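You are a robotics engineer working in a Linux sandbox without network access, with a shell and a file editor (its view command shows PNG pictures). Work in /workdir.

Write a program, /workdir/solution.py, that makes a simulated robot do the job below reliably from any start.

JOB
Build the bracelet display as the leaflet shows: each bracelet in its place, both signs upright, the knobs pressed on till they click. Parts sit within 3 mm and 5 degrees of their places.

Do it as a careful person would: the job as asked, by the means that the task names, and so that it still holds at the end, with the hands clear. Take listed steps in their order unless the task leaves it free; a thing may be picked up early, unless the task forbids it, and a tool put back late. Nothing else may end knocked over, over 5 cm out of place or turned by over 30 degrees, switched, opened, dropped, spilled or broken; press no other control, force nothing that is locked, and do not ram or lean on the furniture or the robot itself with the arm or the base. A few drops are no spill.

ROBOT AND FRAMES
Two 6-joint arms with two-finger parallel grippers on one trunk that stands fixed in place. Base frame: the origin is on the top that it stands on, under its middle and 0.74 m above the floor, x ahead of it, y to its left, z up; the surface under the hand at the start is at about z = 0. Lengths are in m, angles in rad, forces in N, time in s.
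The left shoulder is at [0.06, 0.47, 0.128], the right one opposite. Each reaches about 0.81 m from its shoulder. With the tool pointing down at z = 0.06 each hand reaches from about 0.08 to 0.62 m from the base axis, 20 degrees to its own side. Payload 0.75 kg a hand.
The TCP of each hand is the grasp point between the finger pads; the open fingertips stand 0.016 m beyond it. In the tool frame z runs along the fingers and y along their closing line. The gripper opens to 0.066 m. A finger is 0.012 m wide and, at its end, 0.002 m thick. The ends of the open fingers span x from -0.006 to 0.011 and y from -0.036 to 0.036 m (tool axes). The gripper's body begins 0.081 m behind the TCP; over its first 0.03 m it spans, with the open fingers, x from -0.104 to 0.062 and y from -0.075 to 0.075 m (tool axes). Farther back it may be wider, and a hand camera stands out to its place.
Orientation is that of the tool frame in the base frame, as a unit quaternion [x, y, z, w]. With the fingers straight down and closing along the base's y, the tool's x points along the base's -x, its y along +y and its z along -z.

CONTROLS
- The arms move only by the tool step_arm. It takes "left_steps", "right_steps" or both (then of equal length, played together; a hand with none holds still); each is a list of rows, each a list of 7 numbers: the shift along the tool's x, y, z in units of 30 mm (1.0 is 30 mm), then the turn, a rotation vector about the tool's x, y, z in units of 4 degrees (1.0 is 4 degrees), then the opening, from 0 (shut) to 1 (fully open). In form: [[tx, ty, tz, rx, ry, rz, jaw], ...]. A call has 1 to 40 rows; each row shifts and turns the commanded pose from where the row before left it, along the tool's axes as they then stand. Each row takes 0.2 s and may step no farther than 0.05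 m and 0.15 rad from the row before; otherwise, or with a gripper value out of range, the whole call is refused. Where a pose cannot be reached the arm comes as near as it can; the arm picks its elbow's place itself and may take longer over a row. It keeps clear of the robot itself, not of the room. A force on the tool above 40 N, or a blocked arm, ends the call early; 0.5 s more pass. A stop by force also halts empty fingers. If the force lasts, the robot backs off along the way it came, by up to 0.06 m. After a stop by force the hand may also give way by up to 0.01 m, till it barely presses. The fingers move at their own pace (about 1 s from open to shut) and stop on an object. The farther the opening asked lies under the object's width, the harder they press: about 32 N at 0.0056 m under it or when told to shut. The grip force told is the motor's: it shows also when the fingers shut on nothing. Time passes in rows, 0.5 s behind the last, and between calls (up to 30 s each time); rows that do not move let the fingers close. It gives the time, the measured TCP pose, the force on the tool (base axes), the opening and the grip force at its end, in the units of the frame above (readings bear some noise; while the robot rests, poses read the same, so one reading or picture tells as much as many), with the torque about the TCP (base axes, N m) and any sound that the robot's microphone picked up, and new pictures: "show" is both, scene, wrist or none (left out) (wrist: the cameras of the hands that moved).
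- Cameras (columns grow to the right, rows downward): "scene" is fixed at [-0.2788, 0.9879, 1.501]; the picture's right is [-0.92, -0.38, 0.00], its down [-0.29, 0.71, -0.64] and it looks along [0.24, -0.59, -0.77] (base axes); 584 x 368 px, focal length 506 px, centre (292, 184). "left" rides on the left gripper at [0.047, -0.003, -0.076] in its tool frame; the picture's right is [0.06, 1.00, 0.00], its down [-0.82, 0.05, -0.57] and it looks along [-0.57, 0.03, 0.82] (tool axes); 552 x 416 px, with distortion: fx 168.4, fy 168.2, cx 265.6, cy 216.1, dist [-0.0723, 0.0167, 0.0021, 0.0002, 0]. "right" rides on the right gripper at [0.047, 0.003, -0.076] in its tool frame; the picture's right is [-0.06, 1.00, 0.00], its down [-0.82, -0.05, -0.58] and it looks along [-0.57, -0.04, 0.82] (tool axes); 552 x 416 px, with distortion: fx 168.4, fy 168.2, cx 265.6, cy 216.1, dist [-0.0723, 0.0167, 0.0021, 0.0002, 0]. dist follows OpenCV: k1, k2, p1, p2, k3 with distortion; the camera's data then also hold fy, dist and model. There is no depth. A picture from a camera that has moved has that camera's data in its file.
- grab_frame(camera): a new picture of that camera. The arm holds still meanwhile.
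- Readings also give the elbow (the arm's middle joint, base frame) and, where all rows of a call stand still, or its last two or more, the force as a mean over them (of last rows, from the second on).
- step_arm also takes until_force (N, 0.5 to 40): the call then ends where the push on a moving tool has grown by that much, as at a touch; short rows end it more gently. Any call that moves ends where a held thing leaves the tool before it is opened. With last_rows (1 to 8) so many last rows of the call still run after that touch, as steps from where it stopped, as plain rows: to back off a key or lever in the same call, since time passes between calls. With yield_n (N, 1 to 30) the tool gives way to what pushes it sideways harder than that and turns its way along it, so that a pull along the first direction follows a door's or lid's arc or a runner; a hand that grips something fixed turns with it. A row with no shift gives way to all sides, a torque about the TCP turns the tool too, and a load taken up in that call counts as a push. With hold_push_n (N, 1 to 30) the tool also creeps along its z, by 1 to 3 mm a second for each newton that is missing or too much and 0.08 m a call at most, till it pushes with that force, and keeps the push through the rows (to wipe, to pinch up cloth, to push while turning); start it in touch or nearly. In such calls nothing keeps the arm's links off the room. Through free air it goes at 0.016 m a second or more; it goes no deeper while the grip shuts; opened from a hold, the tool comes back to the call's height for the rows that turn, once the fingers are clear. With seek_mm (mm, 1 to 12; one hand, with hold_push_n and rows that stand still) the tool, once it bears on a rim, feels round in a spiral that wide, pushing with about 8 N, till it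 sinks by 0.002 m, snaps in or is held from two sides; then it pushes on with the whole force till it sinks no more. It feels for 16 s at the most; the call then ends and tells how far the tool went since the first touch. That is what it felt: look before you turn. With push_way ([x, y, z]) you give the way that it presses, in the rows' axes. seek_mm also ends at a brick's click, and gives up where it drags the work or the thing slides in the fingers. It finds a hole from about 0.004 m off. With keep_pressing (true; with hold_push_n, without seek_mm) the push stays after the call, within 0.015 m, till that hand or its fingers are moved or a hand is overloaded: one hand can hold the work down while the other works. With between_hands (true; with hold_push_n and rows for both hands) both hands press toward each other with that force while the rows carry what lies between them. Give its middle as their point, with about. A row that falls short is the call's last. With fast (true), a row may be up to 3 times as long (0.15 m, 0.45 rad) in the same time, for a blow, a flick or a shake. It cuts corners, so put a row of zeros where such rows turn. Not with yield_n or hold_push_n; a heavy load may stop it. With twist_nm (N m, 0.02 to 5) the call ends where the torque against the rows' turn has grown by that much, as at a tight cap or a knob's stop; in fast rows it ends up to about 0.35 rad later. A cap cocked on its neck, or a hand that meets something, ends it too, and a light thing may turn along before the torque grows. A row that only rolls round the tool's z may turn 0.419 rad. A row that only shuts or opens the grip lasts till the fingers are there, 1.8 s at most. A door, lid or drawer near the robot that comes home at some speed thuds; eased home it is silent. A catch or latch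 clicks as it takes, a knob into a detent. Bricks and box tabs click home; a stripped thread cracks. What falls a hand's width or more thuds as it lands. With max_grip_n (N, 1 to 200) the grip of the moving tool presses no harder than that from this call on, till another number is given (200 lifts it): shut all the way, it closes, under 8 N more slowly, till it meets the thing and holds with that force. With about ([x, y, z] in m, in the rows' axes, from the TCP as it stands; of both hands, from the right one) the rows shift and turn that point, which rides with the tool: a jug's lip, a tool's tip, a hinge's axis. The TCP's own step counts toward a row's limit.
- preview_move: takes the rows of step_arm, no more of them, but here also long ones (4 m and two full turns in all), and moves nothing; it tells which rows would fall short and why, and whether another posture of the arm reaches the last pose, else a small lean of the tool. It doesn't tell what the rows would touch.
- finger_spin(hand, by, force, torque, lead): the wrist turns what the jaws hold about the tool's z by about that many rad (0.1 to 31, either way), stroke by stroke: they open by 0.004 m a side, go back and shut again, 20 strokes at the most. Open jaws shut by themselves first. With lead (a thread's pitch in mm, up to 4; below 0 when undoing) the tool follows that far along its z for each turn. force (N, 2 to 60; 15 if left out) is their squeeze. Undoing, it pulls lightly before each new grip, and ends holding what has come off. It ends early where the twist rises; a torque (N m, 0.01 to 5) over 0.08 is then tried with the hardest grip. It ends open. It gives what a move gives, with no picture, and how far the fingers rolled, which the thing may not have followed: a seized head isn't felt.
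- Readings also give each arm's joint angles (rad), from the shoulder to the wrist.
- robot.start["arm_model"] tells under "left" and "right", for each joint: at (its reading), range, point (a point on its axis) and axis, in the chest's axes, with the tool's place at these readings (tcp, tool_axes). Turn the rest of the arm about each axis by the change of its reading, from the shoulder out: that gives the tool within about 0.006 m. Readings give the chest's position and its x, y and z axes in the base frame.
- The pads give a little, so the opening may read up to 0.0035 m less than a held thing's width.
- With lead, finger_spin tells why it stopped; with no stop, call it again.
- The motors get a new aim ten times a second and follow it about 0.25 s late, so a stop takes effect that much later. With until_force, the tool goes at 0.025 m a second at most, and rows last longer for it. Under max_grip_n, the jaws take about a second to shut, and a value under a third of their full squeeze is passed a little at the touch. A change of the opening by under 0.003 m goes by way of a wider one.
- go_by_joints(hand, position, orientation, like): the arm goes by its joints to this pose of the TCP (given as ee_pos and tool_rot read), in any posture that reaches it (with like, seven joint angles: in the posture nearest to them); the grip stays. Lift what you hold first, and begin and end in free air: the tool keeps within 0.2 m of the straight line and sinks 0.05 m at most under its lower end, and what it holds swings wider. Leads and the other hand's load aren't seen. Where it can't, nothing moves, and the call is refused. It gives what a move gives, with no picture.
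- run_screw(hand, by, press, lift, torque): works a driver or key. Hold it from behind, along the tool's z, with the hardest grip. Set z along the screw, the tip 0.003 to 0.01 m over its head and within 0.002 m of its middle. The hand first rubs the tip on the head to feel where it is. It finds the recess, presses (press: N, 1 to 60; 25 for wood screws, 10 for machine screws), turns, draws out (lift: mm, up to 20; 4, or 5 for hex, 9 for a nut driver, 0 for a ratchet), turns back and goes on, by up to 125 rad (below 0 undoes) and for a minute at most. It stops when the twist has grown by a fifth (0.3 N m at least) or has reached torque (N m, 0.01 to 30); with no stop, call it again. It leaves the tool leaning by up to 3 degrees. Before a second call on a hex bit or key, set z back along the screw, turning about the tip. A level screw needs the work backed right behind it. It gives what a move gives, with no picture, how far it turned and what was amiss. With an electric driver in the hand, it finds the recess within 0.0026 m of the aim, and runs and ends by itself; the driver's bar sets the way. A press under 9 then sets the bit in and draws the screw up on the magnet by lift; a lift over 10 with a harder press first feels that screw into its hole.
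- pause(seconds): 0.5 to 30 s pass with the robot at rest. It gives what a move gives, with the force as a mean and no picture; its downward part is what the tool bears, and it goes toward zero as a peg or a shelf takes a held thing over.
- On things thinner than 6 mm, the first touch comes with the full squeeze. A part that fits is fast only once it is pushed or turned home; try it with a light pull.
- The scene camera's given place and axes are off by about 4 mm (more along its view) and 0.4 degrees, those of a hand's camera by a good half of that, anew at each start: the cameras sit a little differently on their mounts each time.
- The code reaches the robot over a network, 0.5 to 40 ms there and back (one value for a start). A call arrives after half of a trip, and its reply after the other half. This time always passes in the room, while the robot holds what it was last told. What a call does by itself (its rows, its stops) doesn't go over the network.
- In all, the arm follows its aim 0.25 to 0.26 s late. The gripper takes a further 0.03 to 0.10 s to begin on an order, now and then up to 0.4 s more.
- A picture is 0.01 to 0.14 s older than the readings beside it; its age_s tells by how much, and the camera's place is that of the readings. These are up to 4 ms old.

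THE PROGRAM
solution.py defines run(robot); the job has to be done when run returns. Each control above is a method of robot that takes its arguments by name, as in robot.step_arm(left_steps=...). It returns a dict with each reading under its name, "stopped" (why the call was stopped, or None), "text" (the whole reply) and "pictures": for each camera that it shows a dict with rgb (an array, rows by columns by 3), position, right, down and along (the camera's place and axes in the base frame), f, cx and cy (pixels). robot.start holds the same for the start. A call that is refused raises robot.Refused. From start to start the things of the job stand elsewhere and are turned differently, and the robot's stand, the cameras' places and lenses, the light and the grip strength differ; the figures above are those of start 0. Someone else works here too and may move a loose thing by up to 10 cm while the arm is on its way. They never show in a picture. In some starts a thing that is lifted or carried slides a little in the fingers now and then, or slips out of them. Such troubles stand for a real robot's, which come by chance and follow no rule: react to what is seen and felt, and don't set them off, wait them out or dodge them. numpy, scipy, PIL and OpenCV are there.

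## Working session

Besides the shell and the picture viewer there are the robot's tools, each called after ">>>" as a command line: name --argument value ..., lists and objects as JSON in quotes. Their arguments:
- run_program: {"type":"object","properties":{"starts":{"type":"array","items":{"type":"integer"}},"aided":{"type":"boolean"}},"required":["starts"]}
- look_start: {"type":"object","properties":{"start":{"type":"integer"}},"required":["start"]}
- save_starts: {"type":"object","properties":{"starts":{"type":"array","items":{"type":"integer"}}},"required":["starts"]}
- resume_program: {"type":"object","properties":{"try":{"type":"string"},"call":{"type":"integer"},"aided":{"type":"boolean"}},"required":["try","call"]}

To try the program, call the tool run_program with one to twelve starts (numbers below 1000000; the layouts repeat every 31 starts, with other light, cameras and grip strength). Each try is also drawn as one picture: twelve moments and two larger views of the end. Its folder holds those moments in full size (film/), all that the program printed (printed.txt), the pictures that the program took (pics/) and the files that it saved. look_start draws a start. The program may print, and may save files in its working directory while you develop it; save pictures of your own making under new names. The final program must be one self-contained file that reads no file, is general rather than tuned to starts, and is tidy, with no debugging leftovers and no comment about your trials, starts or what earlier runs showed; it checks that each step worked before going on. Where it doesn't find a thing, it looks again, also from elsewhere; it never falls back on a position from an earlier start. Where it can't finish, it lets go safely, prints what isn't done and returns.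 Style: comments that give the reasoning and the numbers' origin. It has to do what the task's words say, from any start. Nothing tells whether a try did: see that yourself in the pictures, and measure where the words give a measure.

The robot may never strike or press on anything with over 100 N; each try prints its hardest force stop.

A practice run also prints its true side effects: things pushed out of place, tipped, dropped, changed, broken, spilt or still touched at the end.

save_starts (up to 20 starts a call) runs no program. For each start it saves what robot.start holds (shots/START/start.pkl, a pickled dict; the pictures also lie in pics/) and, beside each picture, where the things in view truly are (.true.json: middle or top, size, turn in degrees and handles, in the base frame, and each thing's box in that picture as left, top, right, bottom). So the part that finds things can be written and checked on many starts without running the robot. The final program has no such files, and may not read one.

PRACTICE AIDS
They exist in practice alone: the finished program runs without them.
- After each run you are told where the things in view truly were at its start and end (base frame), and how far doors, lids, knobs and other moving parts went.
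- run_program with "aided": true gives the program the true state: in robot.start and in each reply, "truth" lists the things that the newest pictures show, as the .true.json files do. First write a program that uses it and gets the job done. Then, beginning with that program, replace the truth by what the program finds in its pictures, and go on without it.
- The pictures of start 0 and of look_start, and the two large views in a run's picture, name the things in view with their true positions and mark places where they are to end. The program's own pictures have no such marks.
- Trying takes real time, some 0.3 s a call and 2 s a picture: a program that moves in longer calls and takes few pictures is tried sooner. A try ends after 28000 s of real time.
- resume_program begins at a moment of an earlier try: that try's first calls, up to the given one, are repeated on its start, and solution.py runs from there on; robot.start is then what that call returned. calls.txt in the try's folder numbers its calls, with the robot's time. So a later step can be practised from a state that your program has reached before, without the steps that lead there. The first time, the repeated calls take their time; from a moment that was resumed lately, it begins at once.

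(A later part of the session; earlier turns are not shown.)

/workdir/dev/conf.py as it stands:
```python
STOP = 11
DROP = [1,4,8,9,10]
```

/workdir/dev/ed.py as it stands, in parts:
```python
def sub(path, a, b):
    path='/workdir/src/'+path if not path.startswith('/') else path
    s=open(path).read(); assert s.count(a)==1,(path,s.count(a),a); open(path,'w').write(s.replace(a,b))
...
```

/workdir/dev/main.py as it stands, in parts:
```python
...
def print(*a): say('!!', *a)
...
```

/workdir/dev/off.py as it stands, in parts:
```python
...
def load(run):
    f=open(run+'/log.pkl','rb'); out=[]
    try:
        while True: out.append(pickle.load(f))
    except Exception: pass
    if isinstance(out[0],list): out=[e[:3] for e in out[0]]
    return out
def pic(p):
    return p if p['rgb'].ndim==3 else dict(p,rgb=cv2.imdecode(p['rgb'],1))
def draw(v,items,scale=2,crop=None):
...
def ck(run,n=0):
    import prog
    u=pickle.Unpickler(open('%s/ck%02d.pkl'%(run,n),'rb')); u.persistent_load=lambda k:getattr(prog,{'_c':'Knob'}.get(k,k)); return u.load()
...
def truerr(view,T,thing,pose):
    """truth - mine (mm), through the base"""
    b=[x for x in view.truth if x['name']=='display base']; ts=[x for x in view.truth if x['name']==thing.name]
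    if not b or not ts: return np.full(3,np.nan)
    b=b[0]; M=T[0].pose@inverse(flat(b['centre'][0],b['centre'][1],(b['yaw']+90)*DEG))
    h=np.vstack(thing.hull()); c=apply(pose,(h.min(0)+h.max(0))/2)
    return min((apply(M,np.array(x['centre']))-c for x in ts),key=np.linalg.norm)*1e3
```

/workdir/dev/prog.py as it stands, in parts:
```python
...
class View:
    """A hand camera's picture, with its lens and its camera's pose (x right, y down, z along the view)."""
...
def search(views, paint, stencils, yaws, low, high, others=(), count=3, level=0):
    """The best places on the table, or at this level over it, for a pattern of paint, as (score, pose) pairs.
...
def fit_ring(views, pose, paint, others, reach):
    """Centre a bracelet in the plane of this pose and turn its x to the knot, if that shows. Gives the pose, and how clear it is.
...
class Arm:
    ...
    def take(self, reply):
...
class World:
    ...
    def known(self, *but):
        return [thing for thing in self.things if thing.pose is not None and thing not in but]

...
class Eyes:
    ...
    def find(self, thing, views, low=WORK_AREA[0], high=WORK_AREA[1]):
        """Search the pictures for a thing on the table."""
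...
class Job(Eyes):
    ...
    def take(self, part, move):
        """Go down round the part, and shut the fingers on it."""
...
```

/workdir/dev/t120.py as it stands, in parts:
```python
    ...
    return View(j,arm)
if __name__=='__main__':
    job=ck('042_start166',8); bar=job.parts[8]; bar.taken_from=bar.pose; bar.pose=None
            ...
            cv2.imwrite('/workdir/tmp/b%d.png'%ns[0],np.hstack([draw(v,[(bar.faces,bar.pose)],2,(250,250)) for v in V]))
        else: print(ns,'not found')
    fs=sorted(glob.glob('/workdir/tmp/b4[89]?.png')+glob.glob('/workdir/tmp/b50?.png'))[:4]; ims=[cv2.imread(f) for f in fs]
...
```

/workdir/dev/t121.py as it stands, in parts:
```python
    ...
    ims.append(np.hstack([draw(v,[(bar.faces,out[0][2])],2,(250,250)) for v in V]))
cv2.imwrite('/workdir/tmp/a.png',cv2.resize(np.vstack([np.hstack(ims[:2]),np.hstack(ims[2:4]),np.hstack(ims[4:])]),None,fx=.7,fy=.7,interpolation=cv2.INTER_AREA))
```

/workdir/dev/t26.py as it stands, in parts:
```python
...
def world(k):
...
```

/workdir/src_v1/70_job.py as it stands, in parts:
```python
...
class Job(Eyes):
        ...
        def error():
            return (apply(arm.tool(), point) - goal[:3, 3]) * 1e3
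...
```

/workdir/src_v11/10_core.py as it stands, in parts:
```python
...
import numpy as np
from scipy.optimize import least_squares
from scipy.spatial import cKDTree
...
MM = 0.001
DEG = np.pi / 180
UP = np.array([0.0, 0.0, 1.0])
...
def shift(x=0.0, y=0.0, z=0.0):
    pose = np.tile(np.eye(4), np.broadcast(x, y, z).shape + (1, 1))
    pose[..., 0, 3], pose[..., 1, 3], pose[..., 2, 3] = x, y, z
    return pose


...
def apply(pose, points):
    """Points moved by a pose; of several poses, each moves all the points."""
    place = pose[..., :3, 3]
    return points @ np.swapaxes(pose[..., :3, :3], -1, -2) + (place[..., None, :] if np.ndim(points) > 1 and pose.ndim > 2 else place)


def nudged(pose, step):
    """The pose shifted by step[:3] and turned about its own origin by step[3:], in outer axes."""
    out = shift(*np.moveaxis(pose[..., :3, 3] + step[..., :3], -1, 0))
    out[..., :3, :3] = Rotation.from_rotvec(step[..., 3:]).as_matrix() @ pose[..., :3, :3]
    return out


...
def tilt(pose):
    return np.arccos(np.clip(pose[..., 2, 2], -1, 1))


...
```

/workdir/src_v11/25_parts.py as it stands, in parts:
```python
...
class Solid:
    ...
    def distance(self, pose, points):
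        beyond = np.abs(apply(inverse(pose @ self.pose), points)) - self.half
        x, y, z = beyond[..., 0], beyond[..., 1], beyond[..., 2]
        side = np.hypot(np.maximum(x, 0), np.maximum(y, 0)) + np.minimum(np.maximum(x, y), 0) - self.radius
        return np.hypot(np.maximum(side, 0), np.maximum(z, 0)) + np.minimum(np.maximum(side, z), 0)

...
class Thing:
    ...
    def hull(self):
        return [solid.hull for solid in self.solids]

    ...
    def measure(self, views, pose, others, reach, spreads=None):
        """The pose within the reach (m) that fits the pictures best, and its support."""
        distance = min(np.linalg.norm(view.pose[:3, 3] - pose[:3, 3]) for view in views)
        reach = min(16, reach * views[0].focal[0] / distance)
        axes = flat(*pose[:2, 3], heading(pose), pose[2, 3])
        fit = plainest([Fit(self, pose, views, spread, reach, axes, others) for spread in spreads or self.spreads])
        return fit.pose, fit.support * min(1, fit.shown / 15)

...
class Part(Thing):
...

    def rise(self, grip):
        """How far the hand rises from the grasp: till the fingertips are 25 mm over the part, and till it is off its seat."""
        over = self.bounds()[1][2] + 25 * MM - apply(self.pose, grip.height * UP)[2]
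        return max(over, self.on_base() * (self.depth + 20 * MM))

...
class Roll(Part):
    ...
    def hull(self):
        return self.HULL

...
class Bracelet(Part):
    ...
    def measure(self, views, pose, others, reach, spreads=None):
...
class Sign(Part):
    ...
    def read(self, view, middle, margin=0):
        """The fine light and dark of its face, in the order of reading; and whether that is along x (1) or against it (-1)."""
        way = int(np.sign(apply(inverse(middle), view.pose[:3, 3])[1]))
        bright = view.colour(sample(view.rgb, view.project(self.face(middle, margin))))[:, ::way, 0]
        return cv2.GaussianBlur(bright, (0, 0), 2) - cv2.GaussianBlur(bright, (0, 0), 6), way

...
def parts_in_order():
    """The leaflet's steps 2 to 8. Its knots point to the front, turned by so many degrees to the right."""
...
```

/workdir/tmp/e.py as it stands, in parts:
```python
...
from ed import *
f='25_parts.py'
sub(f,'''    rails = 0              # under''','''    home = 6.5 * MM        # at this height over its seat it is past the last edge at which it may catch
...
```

```bash
cd /workdir; cat src/22_ringfit.py; sed -n 70,120p dev/off.py; for s in 230 240; do grep -A22 'DROP pink' runs/044_start$s/out.txt | cut -c1-120; done
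```

```text
# The mean outline of a braid (mm); it is as if it began a little under the table.
RING = hoop([(23, 2.6), (23, 12.6), (25, 16.6), (28.6, 16.6), (30.7, 12.6), (30.7, 2.6), (28.6, -1.4), (25, -1.4)])
KNOT_ANGLES = np.arange(0, 360, 1.0) * DEG
# Every braid has 14 waves, with the knot in the middle of one. This is the light and shade of a wave (%) in pictures from above:
# the rows go across the cord, inwards, and the columns along it.
WAVE = np.array([[11, -14, -44, 9, 24, 19, 3, -7], [4, -26, -47, 3, 19, 23, 18, 6], [3, -25, -33, 1, 13, 12, 15, 14],
                 [9, -18, -21, 6, 13, -4, 2, 13], [13, -2, 1, 16, 12, -23, -23, 5], [15, 16, 23, 23, 6, -36, -41, -4],
                 [19, 26, 28, 17, -5, -39, -44, -2], [21, 25, 20, 4, -6, -28, -37, 1], [15, 15, 7, -4, 1, -11, -25, 1]])


def fit_ring(views, pose, paint, others, reach):
    """Centre a bracelet in the plane of this pose and turn its x to the knot, if that shows. Gives the pose, and how clear it is.

    A braid has no clean outline, and the white and grey ones differ from the table mostly by their texture. So the look
    of ring and background is learnt on the spot, and the silhouette is moved to where the pixels look most like ring.
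    On the display, its roll and each bracelet under it are backgrounds of their own.
    """
    cell = 0.6 * MM
    half = int((0.046 + reach) / cell)
    plane = grid([-half, -half], [half + 1, half + 1], 1) * cell + 9 * MM * UP
    radius = np.hypot(plane[..., 0], plane[..., 1])
    stack = [other for other in others if np.linalg.norm((other.pose - pose)[:2, 3]) < 20 * MM]

    def blur(image, size):
        return cv2.GaussianBlur(image, (0, 0), size * MM / cell)

    hidden = [view.covered(others) for view in views]
    for reach in (reach, reach / 2, 2 * MM):
        steps = int(reach / cell)
        places, knots, clearness = 0, 0, []
        for view, covered in zip(views, hidden):
            pixels = view.project(apply(pose, plane))
            shown = view.shows(pixels, covered, pose[2, 3] + 18 * MM)
            colour = blur(view.colour(sample(view.rgb, pixels)), 0.4)
            texture = np.log(blur(np.abs(blur(colour[..., 0], 0.3) - blur(colour[..., 0], 1.45)), 1.3) + 0.008)
            looks = np.dstack([colour, texture])
            ring = sample(view.mask(RING, pose).astype(np.float32), pixels)
            near = blur(ring, 1.5)
            inside, outside = shown & (near > 0.7), shown & (near < 0.1) & (radius < 0.048)
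            foreign = [shown & (other.paint.match(colour) > 0.2) if isinstance(other, Bracelet) else
                       (sample(view.mask(other.hull(), other.pose), pixels) > 0) & (near < 0.3) & (radius < 0.03) for other in stack]
            rest = ~np.any(foreign + [~shown], 0)
            inside &= rest & (paint.rough | (paint.match(colour) > 0.3))
            backgrounds = [likelihood(looks, among) for among in foreign + [outside & rest] if among.sum() > 100]
            if min(inside.sum(), (outside & rest).sum()) < 300:
                continue
            odds = blur(likelihood(looks, inside) - np.max(backgrounds, 0), 0.5)
            evidence = np.float32(np.tanh(odds / 2) * shown)
            places = places + cv2.matchTemplate(evidence, ring[steps:-steps, steps:-steps], cv2.TM_CCORR)
            beyond = evidence * (near < 0.3)
            knots = knots + cv2.filter2D(beyond, -1, np.float32(radius < 5.5 * MM)[half - 10:half + 11, half - 10:half + 11])
            clearness.append((evidence[inside].mean() - evidence[outside].mean()) / 2)
        if not clearness:
            return pose, 0.0
        places = cv2.resize(places, None, fx=3, fy=3, interpolation=cv2.INTER_CUBIC)
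        row, column = (np.array(np.unravel_index(places.argmax(), places.shape)) - 1) / 3 - steps
        pose = pose @ shift(column * cell, row * cell)
    circle = [half + column, half + row] + 33 * MM / cell * np.c_[np.cos(KNOT_ANGLES), np.sin(KNOT_ANGLES)]
    knots = sample(knots, circle[None])[0] * (cell / MM) ** 2 / len(clearness)
    angle = KNOT_ANGLES[knots.argmax()]
    lead = knots.max() - knots[np.abs(wrap(KNOT_ANGLES - angle)) > 20 * DEG].max()      # mm² more than anywhere else
    weights = np.maximum(knots - knots.max() + 15, 0) * (np.abs(wrap(KNOT_ANGLES - angle)) < 12 * DEG)
    angle += weights @ wrap(KNOT_ANGLES - angle) / weights.sum()
    return pose @ turn(2, angle * (lead > 12)), np.mean(clearness)


def likelihood(looks, among):
    """Log density of each pixel's looks under a heavy-tailed bell that is fitted to the chosen pixels."""
    chosen = looks[among]
    spread = np.cov(chosen.T) + np.diag([0.05, 0.006, 0.008, 0.1]) ** 2
    gaps = looks - chosen.mean(0)
    return -0.5 * np.log(np.linalg.det(spread)) - 6 * np.log1p(((gaps @ np.linalg.inv(spread)) * gaps).sum(-1) / 8)


class Cord:
    """Points on a bracelet, at these angles round it and round the ellipse that fills RING's section."""

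    def __init__(self, around, section):
        around, section = (a.ravel() * DEG for a in np.meshgrid(around, section))
        outwards = np.c_[np.cos(around), np.sin(around), 0 * around]
        across, up = np.cos(section)[:, None], np.sin(section)[:, None] * UP
        self.points, self.normals = (outwards * (27 + 3.5 * across) + 7.6 * UP + 8 * up) * MM, unit(2 * outwards * across + up)

    def in_sight(self, view, pose, others, facing=0.5):
        points, eye = apply(pose, self.points), apply(inverse(pose), view.pose[:3, 3])
        return (((self.normals * unit(eye - self.points)).sum(1) > facing)
                & view.shows(view.project(points), view.covered(others), points[:, 2]))


def fit_waves(views, pose, others):
    """Set a bracelet's pose right by its waves, within 2.5 mm and half a wave. They tell its turn to half a degree, where the
    knot may be 4 degrees out. From above they correlate by 0.65 or more; if they don't show, the pose stays."""
    cord = Cord(np.arange(4, 108) * 360 / 112, np.arange(30, 151, 15))      # all but the knot's wave
    shown = [cord.in_sight(view, pose, others, 0.35).reshape(-1, 8).all(1) for view in views]
    if np.sum(shown) < 25:
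        return pose
    pattern = unit(np.concatenate([np.repeat(WAVE, 13, 0)[waves] for waves in shown]).ravel())
    sights = [(view, cv2.GaussianBlur(view.colour(view.rgb)[..., 0], (0, 0), 0.6), cord.points[np.repeat(waves, 8)])
              for view, waves in zip(views, shown) if waves.any()]
    found = pose
    for step in (1, 0.25):
        x, y, yaw = (a.ravel() * step for a in np.meshgrid(np.arange(-2, 3) * MM, np.arange(-2, 3) * MM, np.arange(-4, 5) * 2.7 * DEG))
        poses = found @ flat(x, y, yaw)
        waves = np.hstack([sample(bright, view.project(apply(poses, points))) for view, bright, points in sights]).reshape(-1, 8)
        scores = unit((waves - waves.mean(1, keepdims=True)).reshape(len(poses), -1)) @ pattern
        found = poses[scores.argmax()]
    return found if scores.max() > 0.55 else pose


class Braid:
    """The pattern of a bracelet in the fingers. Its outline can't tell a slide towards the camera from one across; this can."""

    CORD = Cord(np.arange(0, 360, 2.5), np.arange(-45, 226, 18))

    def __init__(self, view, held, others):
        self.first, self.held, self.shown = view, held, self.CORD.in_sight(view, view.tool @ held, others)

    def follow(self, view, others):
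        """The pose, slid and swivelled between the pads, in which the pattern shows best; and its correlation."""
        held, points = self.held, self.CORD.points[self.shown & self.CORD.in_sight(view, view.tool @ self.held, others)]
        if len(points) < 50:
            return held, 0.0

        def read(view, helds):
            """The fine light and shade at the points, for each pose in the tool's axes."""
            bright = view.colour(view.rgb)[..., 0]
            fine = cv2.GaussianBlur(bright, (0, 0), 0.8) - cv2.GaussianBlur(bright, (0, 0), 3)
            values = sample(fine, view.project(apply(view.tool @ helds, points)))
            return unit(values - values.mean(1, keepdims=True))

        pattern = read(self.first, held[None])[0]
        for step, count in ((1.5, 8), (0.5, 3)):      # mm
            x, z = (a.ravel() * step for a in np.meshgrid(*[np.arange(-count, count + 1)] * 2))
            best = []
            for swivel in np.arange(-2, 3) * 3 * step:
                helds = shift(x * MM, 0, z * MM) @ shift(*TIP) @ turn(1, swivel * DEG) @ shift(*-TIP) @ held
                scores = read(view, helds) @ pattern - 0.002 * (np.hypot(x, z) + abs(swivel))
                best.append((scores.max(), helds[scores.argmax()]))
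            score, held = max(best, key=lambda item: item[0])
        return held, score
    return lambda t,z=None: M@tpose(t,z)
def rectify(v,pose,u,w,cell):
    """picture on the plane z=0 of pose; columns x in u, rows y in w (mm)"""
    g=grid((u[0]*MM,w[0]*MM),(u[1]*MM,w[1]*MM),cell*MM); px=v.project(apply(pose,g))
    im=sample(v.rgb[...,::-1].copy(),px,cv2.INTER_CUBIC); im[~v.shows(px)]=(255,0,255); return im
def ck(run,n=0):
    import prog
    u=pickle.Unpickler(open('%s/ck%02d.pkl'%(run,n),'rb')); u.persistent_load=lambda k:getattr(prog,{'_c':'Knob'}.get(k,k)); return u.load()
def allviews(run,job):
    """every hand picture of the run, with the job's calibration"""
    V=[]
    for e in load(run):
        if e[0] in('note','refused'): continue
        r=e[2]
        if 'right_joint angles' in r and e[0]!='grab_frame':
            for a in job.arms: a.take(r)
        for a in job.arms:
            if a.side in r['pictures']: V.append(View(pic(r['pictures'][a.side]),a)); V[-1].truth=r.get('truth')
    return V
def cases(run):
    """{k: (note, views)} of a run with the wrapping harness"""
    log=load(run); rb=Fake(log[0][2]); arms={s:Arm(rb,s) for s in('right','left')}; raw=[]; out={}
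    for e in log:
        if e[0]=='refused': continue
        if e[0]=='note':
            n=e[2]; A=arms[n['side']]; A.offsets,A.mount=n['offsets'],n['mount']; V=[]
            for p,j,o,t in raw[-n['n']:]:
                A.joints,A.opening=j,o; V.append(View(pic(p),A)); V[-1].truth=t['things'] if isinstance(t,dict) else t
            out[n['k']]=(n,V); continue
        r=e[2]
        if e[0]!='grab_frame': last=r
        for s,A in arms.items():
            if s in r['pictures']: A.take(last); raw.append((r['pictures'][s],A.joints,A.opening,r.get('truth')))
    return out
def things(note):
    T=[Base('base'),Leaflet('leaflet'),Holder('sign holder')]+parts_in_order()
    for t,(p,m) in zip(T,note['things']): t.pose,t.mounted=p,m
    return T
def truerr(view,T,thing,pose):
    """truth - mine (mm), through the base"""
    b=[x for x in view.truth if x['name']=='display base']; ts=[x for x in view.truth if x['name']==thing.name]
    if not b or not ts: return np.full(3,np.nan)
    b=b[0]; M=T[0].pose@inverse(flat(b['centre'][0],b['centre'][1],(b['yaw']+90)*DEG))
    h=np.vstack(thing.hull()); c=apply(pose,(h.min(0)+h.max(0))/2)
    return min((apply(M,np.array(x['centre']))-c for x in ts),key=np.linalg.norm)*1e3
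!! DROP pink bracelet 7 15 [420.7 -50.5 186.9]
!! pink bracelet: injected drop
!! find pink bracelet [451.7 -117.9 0.0] T[-4.8 1.2 16.7]y175t30
pink c282 r g2 y45 l0 $4.6 relay[240.0 -80.0] t0
 look#43 1.00 [-0.0 2.8 0.0][0.0 0.0 0.0] T[-4.8 -1.6 16.7]y175t30
 last#44 1.00 [0.6 0.8 0.0][0.0 0.0 0.0]
!! pink bracelet: it isn't in the fingers
!! find pink bracelet [452.1 -115.2 0.0] T[-4.2 -4.6 16.7]y177t29
pink c306 r g2 y60 l0 $4.4 relay[240.0 -80.0] t0
 look#45 1.00 [1.4 -2.8 0.0][0.0 0.0 0.0] T[-5.6 -1.8 16.7]y177t29
 last#46 1.00 [-0.4 1.4 0.0][0.0 0.0 0.0]
!! pink bracelet: it isn't in the fingers
!! find pink bracelet [455.3 -114.9 0.0] T[-4.4 -3.8 15.7]y172t27
pink c335 r g2 y165 l12 $4.8 relay[240.0 -80.0] t0
 look#47 1.00 [1.0 -1.6 0.0][0.0 0.0 0.0] T[-5.4 -2.2 15.7]y172t27
 last#48 0.00 [0.0 0.0 0.0][0.0 0.0 0.0]
!! pink bracelet: it isn't where it was
!! find pink bracelet [455.3 -114.9 0.0] T[-4.4 -3.8 15.7]y172t27
pink c355 r g2 y165 l12 $4.8 relay[240.0 -80.0] t0
 look#49 1.00 [0.8 -2.6 0.0][0.0 0.0 0.0] T[-5.2 -1.2 15.7]y172t27
 last#50 0.00 [0.0 0.0 0.0][0.0 0.0 0.0]
!! pink bracelet: it isn't where it was
!! find pink bracelet [455.3 -114.9 0.0] T[-4.4 -3.8 15.7]y172t27
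!! DROP pink bracelet 13 24 [390.8 -76.2 176.4]
!! pink bracelet: injected drop
!! find pink bracelet [410.3 -112.1 0.0] T[1.0 -3.1 15.9]y15t28
pink c252 r g2 y315 l0 $3.4 relay[160.0 -260.0] t0
 look#45 1.00 [0.7 -0.7 0.0][0.0 0.0 1.8] T[0.4 -2.4 15.9]y13t28
 last#46 1.00 [0.6 1.3 0.0][0.0 0.0 0.0]
!! pink bracelet: it isn't in the fingers
!! find pink bracelet [412.3 -111.2 0.0] T[1.2 -5.0 14.9]y10t27
pink c275 r g2 y300 l0 $3.8 relay[160.0 -260.0] t0
 look#47 1.00 [1.0 -2.9 0.0][0.0 0.0 0.6] T[0.3 -2.2 14.9]y10t27
 last#48 1.00 [1.1 1.7 0.0][0.0 0.0 10.5]
!! pink bracelet: it isn't in the fingers
!! find pink bracelet [414.2 -113.7 0.0] T[1.5 -5.5 14.9]y9t26
pink c295 r g1 y240 l0 $3.8 relay[160.0 -260.0] t0
 look#49 1.00 [1.1 -2.8 0.0][0.0 0.0 1.4] T[0.5 -2.7 14.9]y8t26
 last#50 0.72 [4.4 -10.4 0.0][0.0 0.0 0.0]
!! pink bracelet: it has been moved
pink c309 r g0 y45 l24 $5.5 relay[160.0 -260.0] t0
 look#51 1.00 [-4.9 10.7 0.0][0.0 0.0 -0.9] T[0.9 -3.0 14.9]y9t26
 last#52 0.00 [0.0 0.0 0.0][0.0 0.0 0.0]
!! pink bracelet: it isn't where it was
!! find pink bracelet [413.8 -113.6 0.0] T[1.9 -5.6 14.9]y10t26
pink c326 r g2 y15 l24 $3.9 relay[160.0 -260.0] t0
```

```bash
cd /workdir && cat dev/ed.py; sed -n 40,143p src/10_core.py | grep -A3 '^def ' | grep -v '^--' | cut -c1-130; sed -n 1,40p dev/logtail.py; grep -A40 'DROP display' runs/044_start236/out.txt | cut -c1-110 | head -24; grep -B12 'CHECKPOINT 2' runs/044_start236/out.txt | cut -c1-110
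```

```text
def sub(path, a, b):
    path='/workdir/src/'+path if not path.startswith('/') else path
    s=open(path).read(); assert s.count(a)==1,(path,s.count(a),a); open(path,'w').write(s.replace(a,b))
def cut(path, a, b, new):
    """replace from the start of a up to the start of b (None: the end)"""
    path='/workdir/src/'+path if not path.startswith('/') else path
    s=open(path).read(); i=s.index(a); j=len(s) if b is None else s.index(b,i); open(path,'w').write(s[:i]+new+s[j:])
def shift(x=0.0, y=0.0, z=0.0):
    pose = np.tile(np.eye(4), np.broadcast(x, y, z).shape + (1, 1))
    pose[..., 0, 3], pose[..., 1, 3], pose[..., 2, 3] = x, y, z
    return pose
def inverse(pose):
    return np.linalg.inv(pose)


def apply(pose, points):
    """Points moved by a pose; of several poses, each moves all the points."""
    place = pose[..., :3, 3]
    return points @ np.swapaxes(pose[..., :3, :3], -1, -2) + (place[..., None, :] if np.ndim(points) > 1 and pose.ndim > 2 else pl
def nudged(pose, step):
    """The pose shifted by step[:3] and turned about its own origin by step[3:], in outer axes."""
    out = shift(*np.moveaxis(pose[..., :3, 3] + step[..., :3], -1, 0))
    out[..., :3, :3] = Rotation.from_rotvec(step[..., 3:]).as_matrix() @ pose[..., :3, :3]
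def difference(a, b):
    """The step with which nudged(b, step) is a."""
    turned = Rotation.from_matrix(a[..., :3, :3] @ np.swapaxes(b[..., :3, :3], -1, -2))
    return np.concatenate([a[..., :3, 3] - b[..., :3, 3], turned.as_rotvec()], -1)
def heading(pose):
    return np.arctan2(pose[..., 1, 0], pose[..., 0, 0])


def tilt(pose):
    return np.arccos(np.clip(pose[..., 2, 2], -1, 1))


def flat(x, y, yaw=0.0, z=0.0):
    return shift(x, y, z) @ turn(2, yaw)


def hand_pose(position, yaw=0.0, lean=0.0, roll=0.0):
    """Fingers down; with a lean they point ahead, towards the yaw, with the camera behind them."""
    return shift(*position) @ turn(2, yaw) @ turn(1, np.pi - lean) @ turn(0, roll)

def box(x, y, z):
    return np.array([(a, b, c) for a in x for b in y for c in z]) * MM


def lathe(profile, sides=32):
    """A convex body of revolution from (radius, height) pairs in mm."""
    a = np.arange(sides) * 2 * np.pi / sides
    return np.vstack([np.c_[r * np.cos(a), r * np.sin(a), np.full(sides, z)] for r, z in profile]) * MM
def hoop(profile, count=20):
    """A ring with this convex section, cut into convex segments."""
    rim = lathe(profile, count).reshape(len(profile), count, 3)
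    return [np.vstack([rim[:, k - 1], rim[:, k]]) for k in range(count)]
def rounded_box(x, y, z, radius):
    ball = unit(np.array([(a, b, c) for a in (0, 1, 2) for b in (0, 1, 2) for c in (0, 1, 2)][1:], float))
    signs = box((-1, 1), (-1, 1), (-1, 1)) / MM
    return np.vstack([corner + (ball - 1) * sign * radius * MM for corner, sign in zip(box(x, y, z), signs)])
def fingers(opening):
    return [(piece + [0, opening / 2, 0]) * [1, side, 1] for side in (-1, 1) for piece in FINGER]


def moved(pose, balls):
    centres = apply(pose, balls[:, :3])
    return np.concatenate([centres, np.broadcast_to(balls[:, 3:], centres.shape[:-1] + (1,))], -1)


import pickle as _pickle, time as _time
class Logged:
    """dev only: records every call (without pixels; they are in pics/)"""
    def __init__(s, robot):
        s.r = robot; s.start = robot.start; s.Refused = robot.Refused; s.f = open('log.pkl', 'wb'); s.n = 0; s.truth = []; s.put('start', {}, robot.start)
    def put(s, n, k, r):
        s.t = r.get('t') or getattr(s, 't', 0); t = r.get('truth'); s.truth = (t['things'] if isinstance(t, dict) else t) if t else s.truth
        r = dict(r); r['pictures'] = {c: dict(p, rgb=cv2.imencode('.png', p['rgb'])[1]) for c, p in r.get('pictures', {}).items()}
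        _pickle.dump((n, k, r), s.f); s.f.flush()
    def note(s, name, **k): _pickle.dump(('note', name, k), s.f)
    def __getattr__(s, n):
        def f(**k):
            try: r = getattr(s.r, n)(**k)
            except s.Refused as e:
                _pickle.dump(('refused', k, str(e)), s.f); raise
            s.n += 1; s.put(n, k, r); return r
        return f
_out = open('out.txt', 'w', buffering=1)
def say(*a): _out.write(' '.join(map(str, a)) + '\n')
np.set_printoptions(linewidth=200, suppress=True, precision=1)
!! DROP display roll 4 5 [386.6 -135.1 127.8]
!! display roll: injected drop
display c101 r g0 y0 l24 $0.0 
 base#13 0.96/0.97 [0.2 0.7 -0.3]
 look#14 0.18 [-0.1 0.6 -0.0][-0.0 -0.0 -0.0] T[81.0 18.4 -45.5]t113
!! display roll: it isn't where it was
!! find display roll False
!! find display roll False
!! find display roll [421.5 -95.3 18.4] T[2.5 -7.1 6.8]t113
display c130 r g1 y180 l-90 $6.4 relay[67.1 -279.0] t90
 look#15 0.51 [2.1 -20.2 0.9][0.0 -0.0 18.7] T[-0.0 -2.7 5.8]t113
display c137 r g1 y195 l-90 $6.1 relay[119.0 -292.9] t90
 look#16 0.46 [-0.2 3.3 0.7][0.0 -0.0 -2.8] T[-0.1 -3.5 5.1]t113
!! display roll: it isn't where it was
!! find display roll [422.0 -105.0 19.6] T[1.2 -4.6 5.4]t113
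display c151 r g1 y195 l-90 $6.1 relay[119.0 -292.9] t90
 look#17 0.47 [0.6 -7.0 1.3][0.0 -0.0 6.3] T[0.6 -3.0 4.1]t113
!! display roll: it isn't where it was
!! find display roll [422.1 -104.8 19.5] T[1.1 -4.6 5.6]t113
display c165 r g1 y195 l-90 $6.1 relay[119.0 -292.9] t90
 look#18 0.44 [1.0 -7.3 0.9][0.0 -0.0 6.9] T[0.2 -3.1 4.7]t113
!! display roll: it isn't where it was
!! find display roll [421.9 -108.7 19.8] T[1.2 -4.0 5.2]t113
display c179 r g1 y195 l-90 $6.1 relay[119.0 -292.9] t90
 release [0.5 -0.0 0.2]
display c343 r g0 y0 l24 $0.0 
 look#36 0.99 [-0.5 0.3 0.9][-0.4 -0.1 2.6] T[-0.6 2.1 0.5]
 last#37 0.98 [0.1 0.1 -0.1][-0.0 0.1 0.3]
 held#38 0.88 w34.6 [0.3 -0.1 0.3][-0.1 0.9 -0.5]
 held#39 0.95  [-0.1 0.0 0.3][-0.1 -0.0 -0.0]
 held#40 0.89  [0.3 0.0 0.1][-0.0 0.4 -0.1] T[-0.5 -0.2 -0.6]t1
 base#41 0.93 [0.2 0.1 -0.0]
 feel 23 19 15 10 5
 release [0.2 -0.7 0.5]
 base#42 0.97/0.97 [0.0 0.0 -0.2]
 look#43 0.99 [0.0 -0.6 0.1][-0.0 0.0 -0.1] T[-0.3 0.5 0.4]
CHECKPOINT 2 call 383 t 536.2 cpu 26
```

```bash
cd /workdir/dev && python3 - <<'E'
from ed import *
sub('10_core.py','from scipy.optimize import least_squares','from scipy.optimize import least_squares, linprog')
sub('25_parts.py','''    def rise(self, grip):
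        """How far the hand rises''','''    def propped(self, pose, others):
        """The pose tipped up until the part is clear of the low things that it reaches over, with its middle as low as can be.
        An overlap of under 3 mm may be the measure's error."""
        middle = np.mean(apply(pose, np.vstack(self.hull())), 0)
        points = middle + np.mgrid[-84:85:3, -84:85:3, -18:19:3].reshape(3, -1).T * MM
        points = points[np.min([solid.distance(pose, points) for solid in self.solids], 0) < 0]
        ground = np.zeros(len(points))
        for other, solid in ((other, solid) for other in others for solid in other.solids):
            if (top := apply(other.pose, solid.hull)[:, 2].max()) < 35 * MM:      # the base's rails end at 31 mm
                over = solid.distance(other.pose, points * [1, 1, 0] + (top - 5 * MM) * UP) < -3 * MM
                ground = np.maximum(ground, top * over)
        lifts = np.c_[(points - middle)[:, :2], np.ones(len(points))]      # of each point, by the slopes and the middle's rise
        x, y, z = linprog([0, 0, 1], -lifts, points[:, 2] - points[:, 2].min() + pose_low - ground, bounds=[(-0.7, 0.7)] * 2 + [(0, None)]).x
        return nudged(shift(*middle), np.array([0, 0, z, y, -x, 0])) @ shift(*-middle) @ pose

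    def rise(self, grip):
        """How far the hand rises''')
sub('25_parts.py','points[:, 2] - points[:, 2].min() + pose_low - ground, bounds','points[:, 2] - ground, bounds')
E
cd .. && python3 build.py && cd dev && cat > t122.py <<'E'
from off import *
import re,prog
def finds(run,name):
    """views before each plan that follows a find of this part"""
    lines=open(run+'/out.txt').read().split('\n'); calls=[int(re.search(r' c(\d+) ',lines[i+1]).group(1)) for i,l in enumerate(lines) if l.startswith('!! find '+name+' [') and re.search(r' c(\d+) ',lines[i+1])]
    idx=[p.name for p in parts_in_order()].index(name)+(name=='display roll'); job=ck(run,idx); n=0; raw=[]; out=[]
    for e in load(run)[1:]:
        if e[0] in('note','refused'): continue
        n+=1; r=e[2]
        if e[0]!='grab_frame': last=r
        for a in job.arms:
            if a.side in r['pictures']: raw.append((a,last,r))
        if n in calls:
            V=[]
            for a,l,r in raw[-2:]: a.take(l); V.append(View(pic(r['pictures'][a.side]),a)); t=r['truth']; V[-1].truth=t['things'] if isinstance(t,dict) else t
            out.append(V)
    return job,job.parts[idx],out
if __name__=='__main__':
  ims=[]
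  for s,name in ((230,'pink bracelet'),(240,'pink bracelet'),(242,'pink bracelet'),(232,'pink bracelet'),(246,'pink bracelet'),(236,'display roll'),(248,'display roll')):
    job,part,F=finds('/workdir/runs/044_start%d'%s,name); part.taken_from=part.pose
    for k,V in enumerate(F[:3]+F[6:7]):
        part.pose=None; tr=[x for v in V for x in v.truth if x['name']==name]; tr=max(tr,key=lambda x:x['tilt']); c=np.array(tr['centre'][:2])
        if not job.find(part,V,c-.1,c+.1): print(s,'not found'); continue
        others=job.world.known(part); p0=part.pose; s0=part.measure(V,p0,others,4*MM)[1]; t=time.time(); p1=part.propped(p0,others); t=time.time()-t; p2,s2=part.measure(V,p1,others,8*MM)
        T=job.world.things; cl=lambda p:fit_ring(V,p,part.paint,others,3*MM)[1] if name!='display roll' else 0
        print(s,'true t',tr['tilt'],'| level %.2f/%.2f'%(s0,cl(p0)),truerr(V[0],T,part,p0),'| propped t%.0f %.2f/%.2f'%(tilt(p2)/DEG,s2,cl(p2)),truerr(V[0],T,part,p2),'%.2fs'%t)
        if k==0: ims.append(np.vstack([draw(v,[(part.faces,p2)],2,(110,110)) for v in V]))
  cv2.imwrite('/workdir/tmp/a.png',np.hstack(ims))
E
python3 -W ignore t122.py
```

```text
230 true t 30 | level 1.00/0.92 [-4.75  1.06 16.69] | propped t27 1.00/0.98 [-5.51  0.26  3.86] 0.01s
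230 true t 29 | level 1.00/0.95 [-4.33 -4.13 16.7 ] | propped t27 1.00/0.99 [-6.15 -1.13  4.41] 0.01s
230 true t 27 | level 1.00/0.95 [-4.53 -4.11 15.71] | propped t25 1.00/0.98 [-0.35 -1.16  1.51] 0.01s
230 true t 27 | level 1.00/0.95 [-4.13 -4.11 15.71] | propped t26 1.00/0.98 [-0.36 -1.28  1.48] 0.01s
240 true t 28 | level 1.00/0.93 [ 0.98 -3.23 15.9 ] | propped t28 1.00/0.97 [ 0.   -1.23  2.22] 0.01s
240 true t 27 | level 1.00/0.92 [ 1.16 -5.   14.9 ] | propped t25 1.00/0.97 [-0.03 -1.29  1.63] 0.01s
240 true t 26 | level 1.00/0.93 [ 1.52 -5.56 14.9 ] | propped t25 1.00/0.98 [ 0.62 -1.83  1.6 ] 0.01s
240 true t 22 | level 1.00/0.91 [ 0.34 -5.01 11.94] | propped t23 1.00/0.98 [ 0.01 -1.62 -0.51] 0.01s
242 true t 160 | level 0.95/0.83 [-2.12  2.72  9.92] | propped t0 0.95/0.83 [-2.02  2.9   9.92] 0.01s
232 true t 0 | level 1.00/0.99 [-0.18  0.57 -1.28] | propped t0 1.00/0.99 [-0.45  0.6  -1.28] 0.01s
246 true t 180 | level 1.00/0.99 [ 0.57  0.69 -0.36] | propped t0 1.00/0.99 [ 0.28  0.71 -0.36] 0.01s
236 not found
236 not found
236 not found
236 true t 113 | level 0.55/0.00 [ 0.96 -5.17  3.99] | propped t111 0.98/0.00 [ 0.43 -1.78 -2.12] 0.01s
248 true t 90 | level 0.95/0.00 [-0.16 -0.39 -0.76] | propped t90 0.95/0.00 [-0.12 -0.2  -0.91] 0.01s
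```

View /workdir/tmp/a.png

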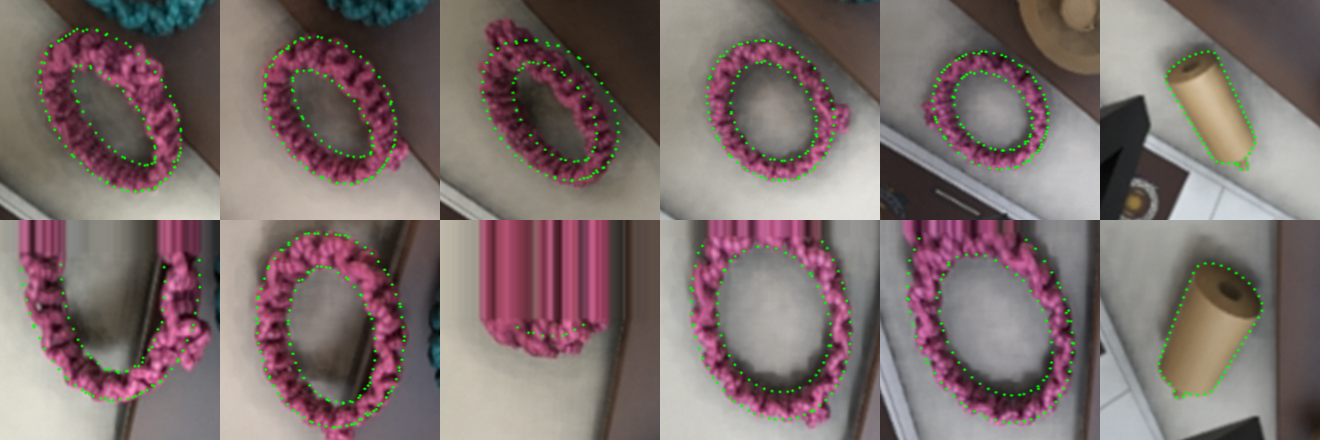

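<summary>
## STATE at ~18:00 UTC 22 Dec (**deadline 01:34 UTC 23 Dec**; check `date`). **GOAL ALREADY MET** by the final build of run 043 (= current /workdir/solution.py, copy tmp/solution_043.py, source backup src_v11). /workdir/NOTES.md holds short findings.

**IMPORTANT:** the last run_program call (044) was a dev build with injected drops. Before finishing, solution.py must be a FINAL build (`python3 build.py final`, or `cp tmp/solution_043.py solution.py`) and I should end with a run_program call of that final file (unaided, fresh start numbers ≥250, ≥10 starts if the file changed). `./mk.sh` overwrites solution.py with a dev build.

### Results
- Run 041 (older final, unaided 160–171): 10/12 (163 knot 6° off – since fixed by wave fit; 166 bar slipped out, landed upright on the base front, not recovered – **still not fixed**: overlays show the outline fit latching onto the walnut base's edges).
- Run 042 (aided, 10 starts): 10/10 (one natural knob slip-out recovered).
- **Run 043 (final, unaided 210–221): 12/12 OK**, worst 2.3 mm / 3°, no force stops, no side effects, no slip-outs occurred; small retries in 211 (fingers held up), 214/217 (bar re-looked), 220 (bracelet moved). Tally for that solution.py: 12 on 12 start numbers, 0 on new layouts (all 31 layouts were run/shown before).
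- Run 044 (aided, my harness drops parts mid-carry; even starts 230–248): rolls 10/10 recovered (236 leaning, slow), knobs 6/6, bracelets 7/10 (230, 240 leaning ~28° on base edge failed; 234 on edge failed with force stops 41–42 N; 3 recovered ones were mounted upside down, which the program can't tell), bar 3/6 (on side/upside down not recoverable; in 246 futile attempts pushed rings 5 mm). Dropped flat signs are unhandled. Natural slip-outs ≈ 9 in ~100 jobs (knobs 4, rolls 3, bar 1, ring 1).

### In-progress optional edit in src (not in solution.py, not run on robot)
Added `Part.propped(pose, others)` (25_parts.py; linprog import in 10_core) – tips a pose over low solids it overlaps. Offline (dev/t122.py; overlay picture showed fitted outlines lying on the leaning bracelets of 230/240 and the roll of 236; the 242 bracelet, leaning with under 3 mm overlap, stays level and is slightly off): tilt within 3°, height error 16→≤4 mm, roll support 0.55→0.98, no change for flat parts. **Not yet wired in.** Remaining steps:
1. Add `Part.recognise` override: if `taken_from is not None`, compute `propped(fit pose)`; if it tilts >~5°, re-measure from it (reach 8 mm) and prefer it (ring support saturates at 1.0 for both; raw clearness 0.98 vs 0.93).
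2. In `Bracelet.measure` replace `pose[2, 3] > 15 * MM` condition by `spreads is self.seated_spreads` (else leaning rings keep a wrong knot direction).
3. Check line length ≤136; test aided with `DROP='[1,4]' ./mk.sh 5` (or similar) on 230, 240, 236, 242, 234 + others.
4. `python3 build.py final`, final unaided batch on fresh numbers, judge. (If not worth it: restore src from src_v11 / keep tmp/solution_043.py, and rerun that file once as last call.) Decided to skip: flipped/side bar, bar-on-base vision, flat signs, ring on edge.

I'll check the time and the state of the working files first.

```bash
cd /workdir && ls && ls runs | tail -15 && cat mk.sh && cat build.py && diff -r src src_v11; wc -l src/* ; cmp solution.py tmp/solution_043.py
```

```text
build.py
dev
mk.sh
mont.py
pics
runs
shots
show.sh
solution.py
src
src_v1
src_v10
src_v11
src_v2
src_v3
src_v4
src_v5
src_v6
src_v7
src_v8
src_v9
start0
tmp
043_start217
043_start218
043_start219
043_start220
043_start221
044_start230
044_start232
044_start234
044_start236
044_start238
044_start240
044_start242
044_start244
044_start246
044_start248
#!/bin/bash
# mk.sh [STOP [rundir checkpoint]] : dev build
cd /workdir
echo "STOP = ${1:-99}" > dev/conf.py
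if [ -n "$2" ]; then c=$(grep "^CHECKPOINT $3 " $2/out.txt | head -1 | cut -d' ' -f4); echo "RESUME = ('/workdir/$2', $3, $c)" >> dev/conf.py; echo call $c; fi
[ -n "$SKIP" ] && echo "SKIP = $SKIP" >> dev/conf.py
[ -n "$DROP" ] && echo "DROP = $DROP" >> dev/conf.py
[ -n "$PER" ] && echo "import os as _os; globals().update(($PER).get(int(_os.getcwd().split('start')[-1]), {}))" >> dev/conf.py
python3 build.py dev/logtail.py dev/main.py dev/conf.py dev/guard.py && python3 -c "import ast;ast.parse(open('solution.py').read())"
import glob,sys
src=''.join(open(f).read() for f in sorted(glob.glob('/workdir/src/*.py')))
open('/workdir/dev/prog.py','w').write(src)
if len(sys.argv)>1:
    open('/workdir/solution.py','w').write(src+(''.join(open(f).read() for f in sys.argv[1:]) if sys.argv[1]!='final' else ''))
diff -r src/10_core.py src_v11/10_core.py
17c17
< from scipy.optimize import least_squares, linprog
---
> from scipy.optimize import least_squares
diff -r src/25_parts.py src_v11/25_parts.py
198,212d197
<     def propped(self, pose, others):
<         """The pose tipped up until the part is clear of the low things that it reaches over, with its middle as low as can be.
<         An overlap of under 3 mm may be the measure's error."""
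<         middle = np.mean(apply(pose, np.vstack(self.hull())), 0)
<         points = middle + np.mgrid[-84:85:3, -84:85:3, -18:19:3].reshape(3, -1).T * MM
<         points = points[np.min([solid.distance(pose, points) for solid in self.solids], 0) < 0]
<         ground = np.zeros(len(points))
<         for other, solid in ((other, solid) for other in others for solid in other.solids):
<             if (top := apply(other.pose, solid.hull)[:, 2].max()) < 35 * MM:      # the base's rails end at 31 mm
<                 over = solid.distance(other.pose, points * [1, 1, 0] + (top - 5 * MM) * UP) < -3 * MM
<                 ground = np.maximum(ground, top * over)
<         lifts = np.c_[(points - middle)[:, :2], np.ones(len(points))]      # of each point, by the slopes and the middle's rise
<         x, y, z = linprog([0, 0, 1], -lifts, points[:, 2] - ground, bounds=[(-0.7, 0.7)] * 2 + [(0, None)]).x
<         return nudged(shift(*middle), np.array([0, 0, z, y, -x, 0])) @ shift(*-middle) @ pose
< 
   143 src/10_core.py
   272 src/20_pictures.py
   142 src/22_ringfit.py
   455 src/25_parts.py
   208 src/30_arm.py
    89 src/40_calibration.py
   208 src/50_world.py
   170 src/60_eyes.py
   355 src/70_job.py
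  2042 total
```

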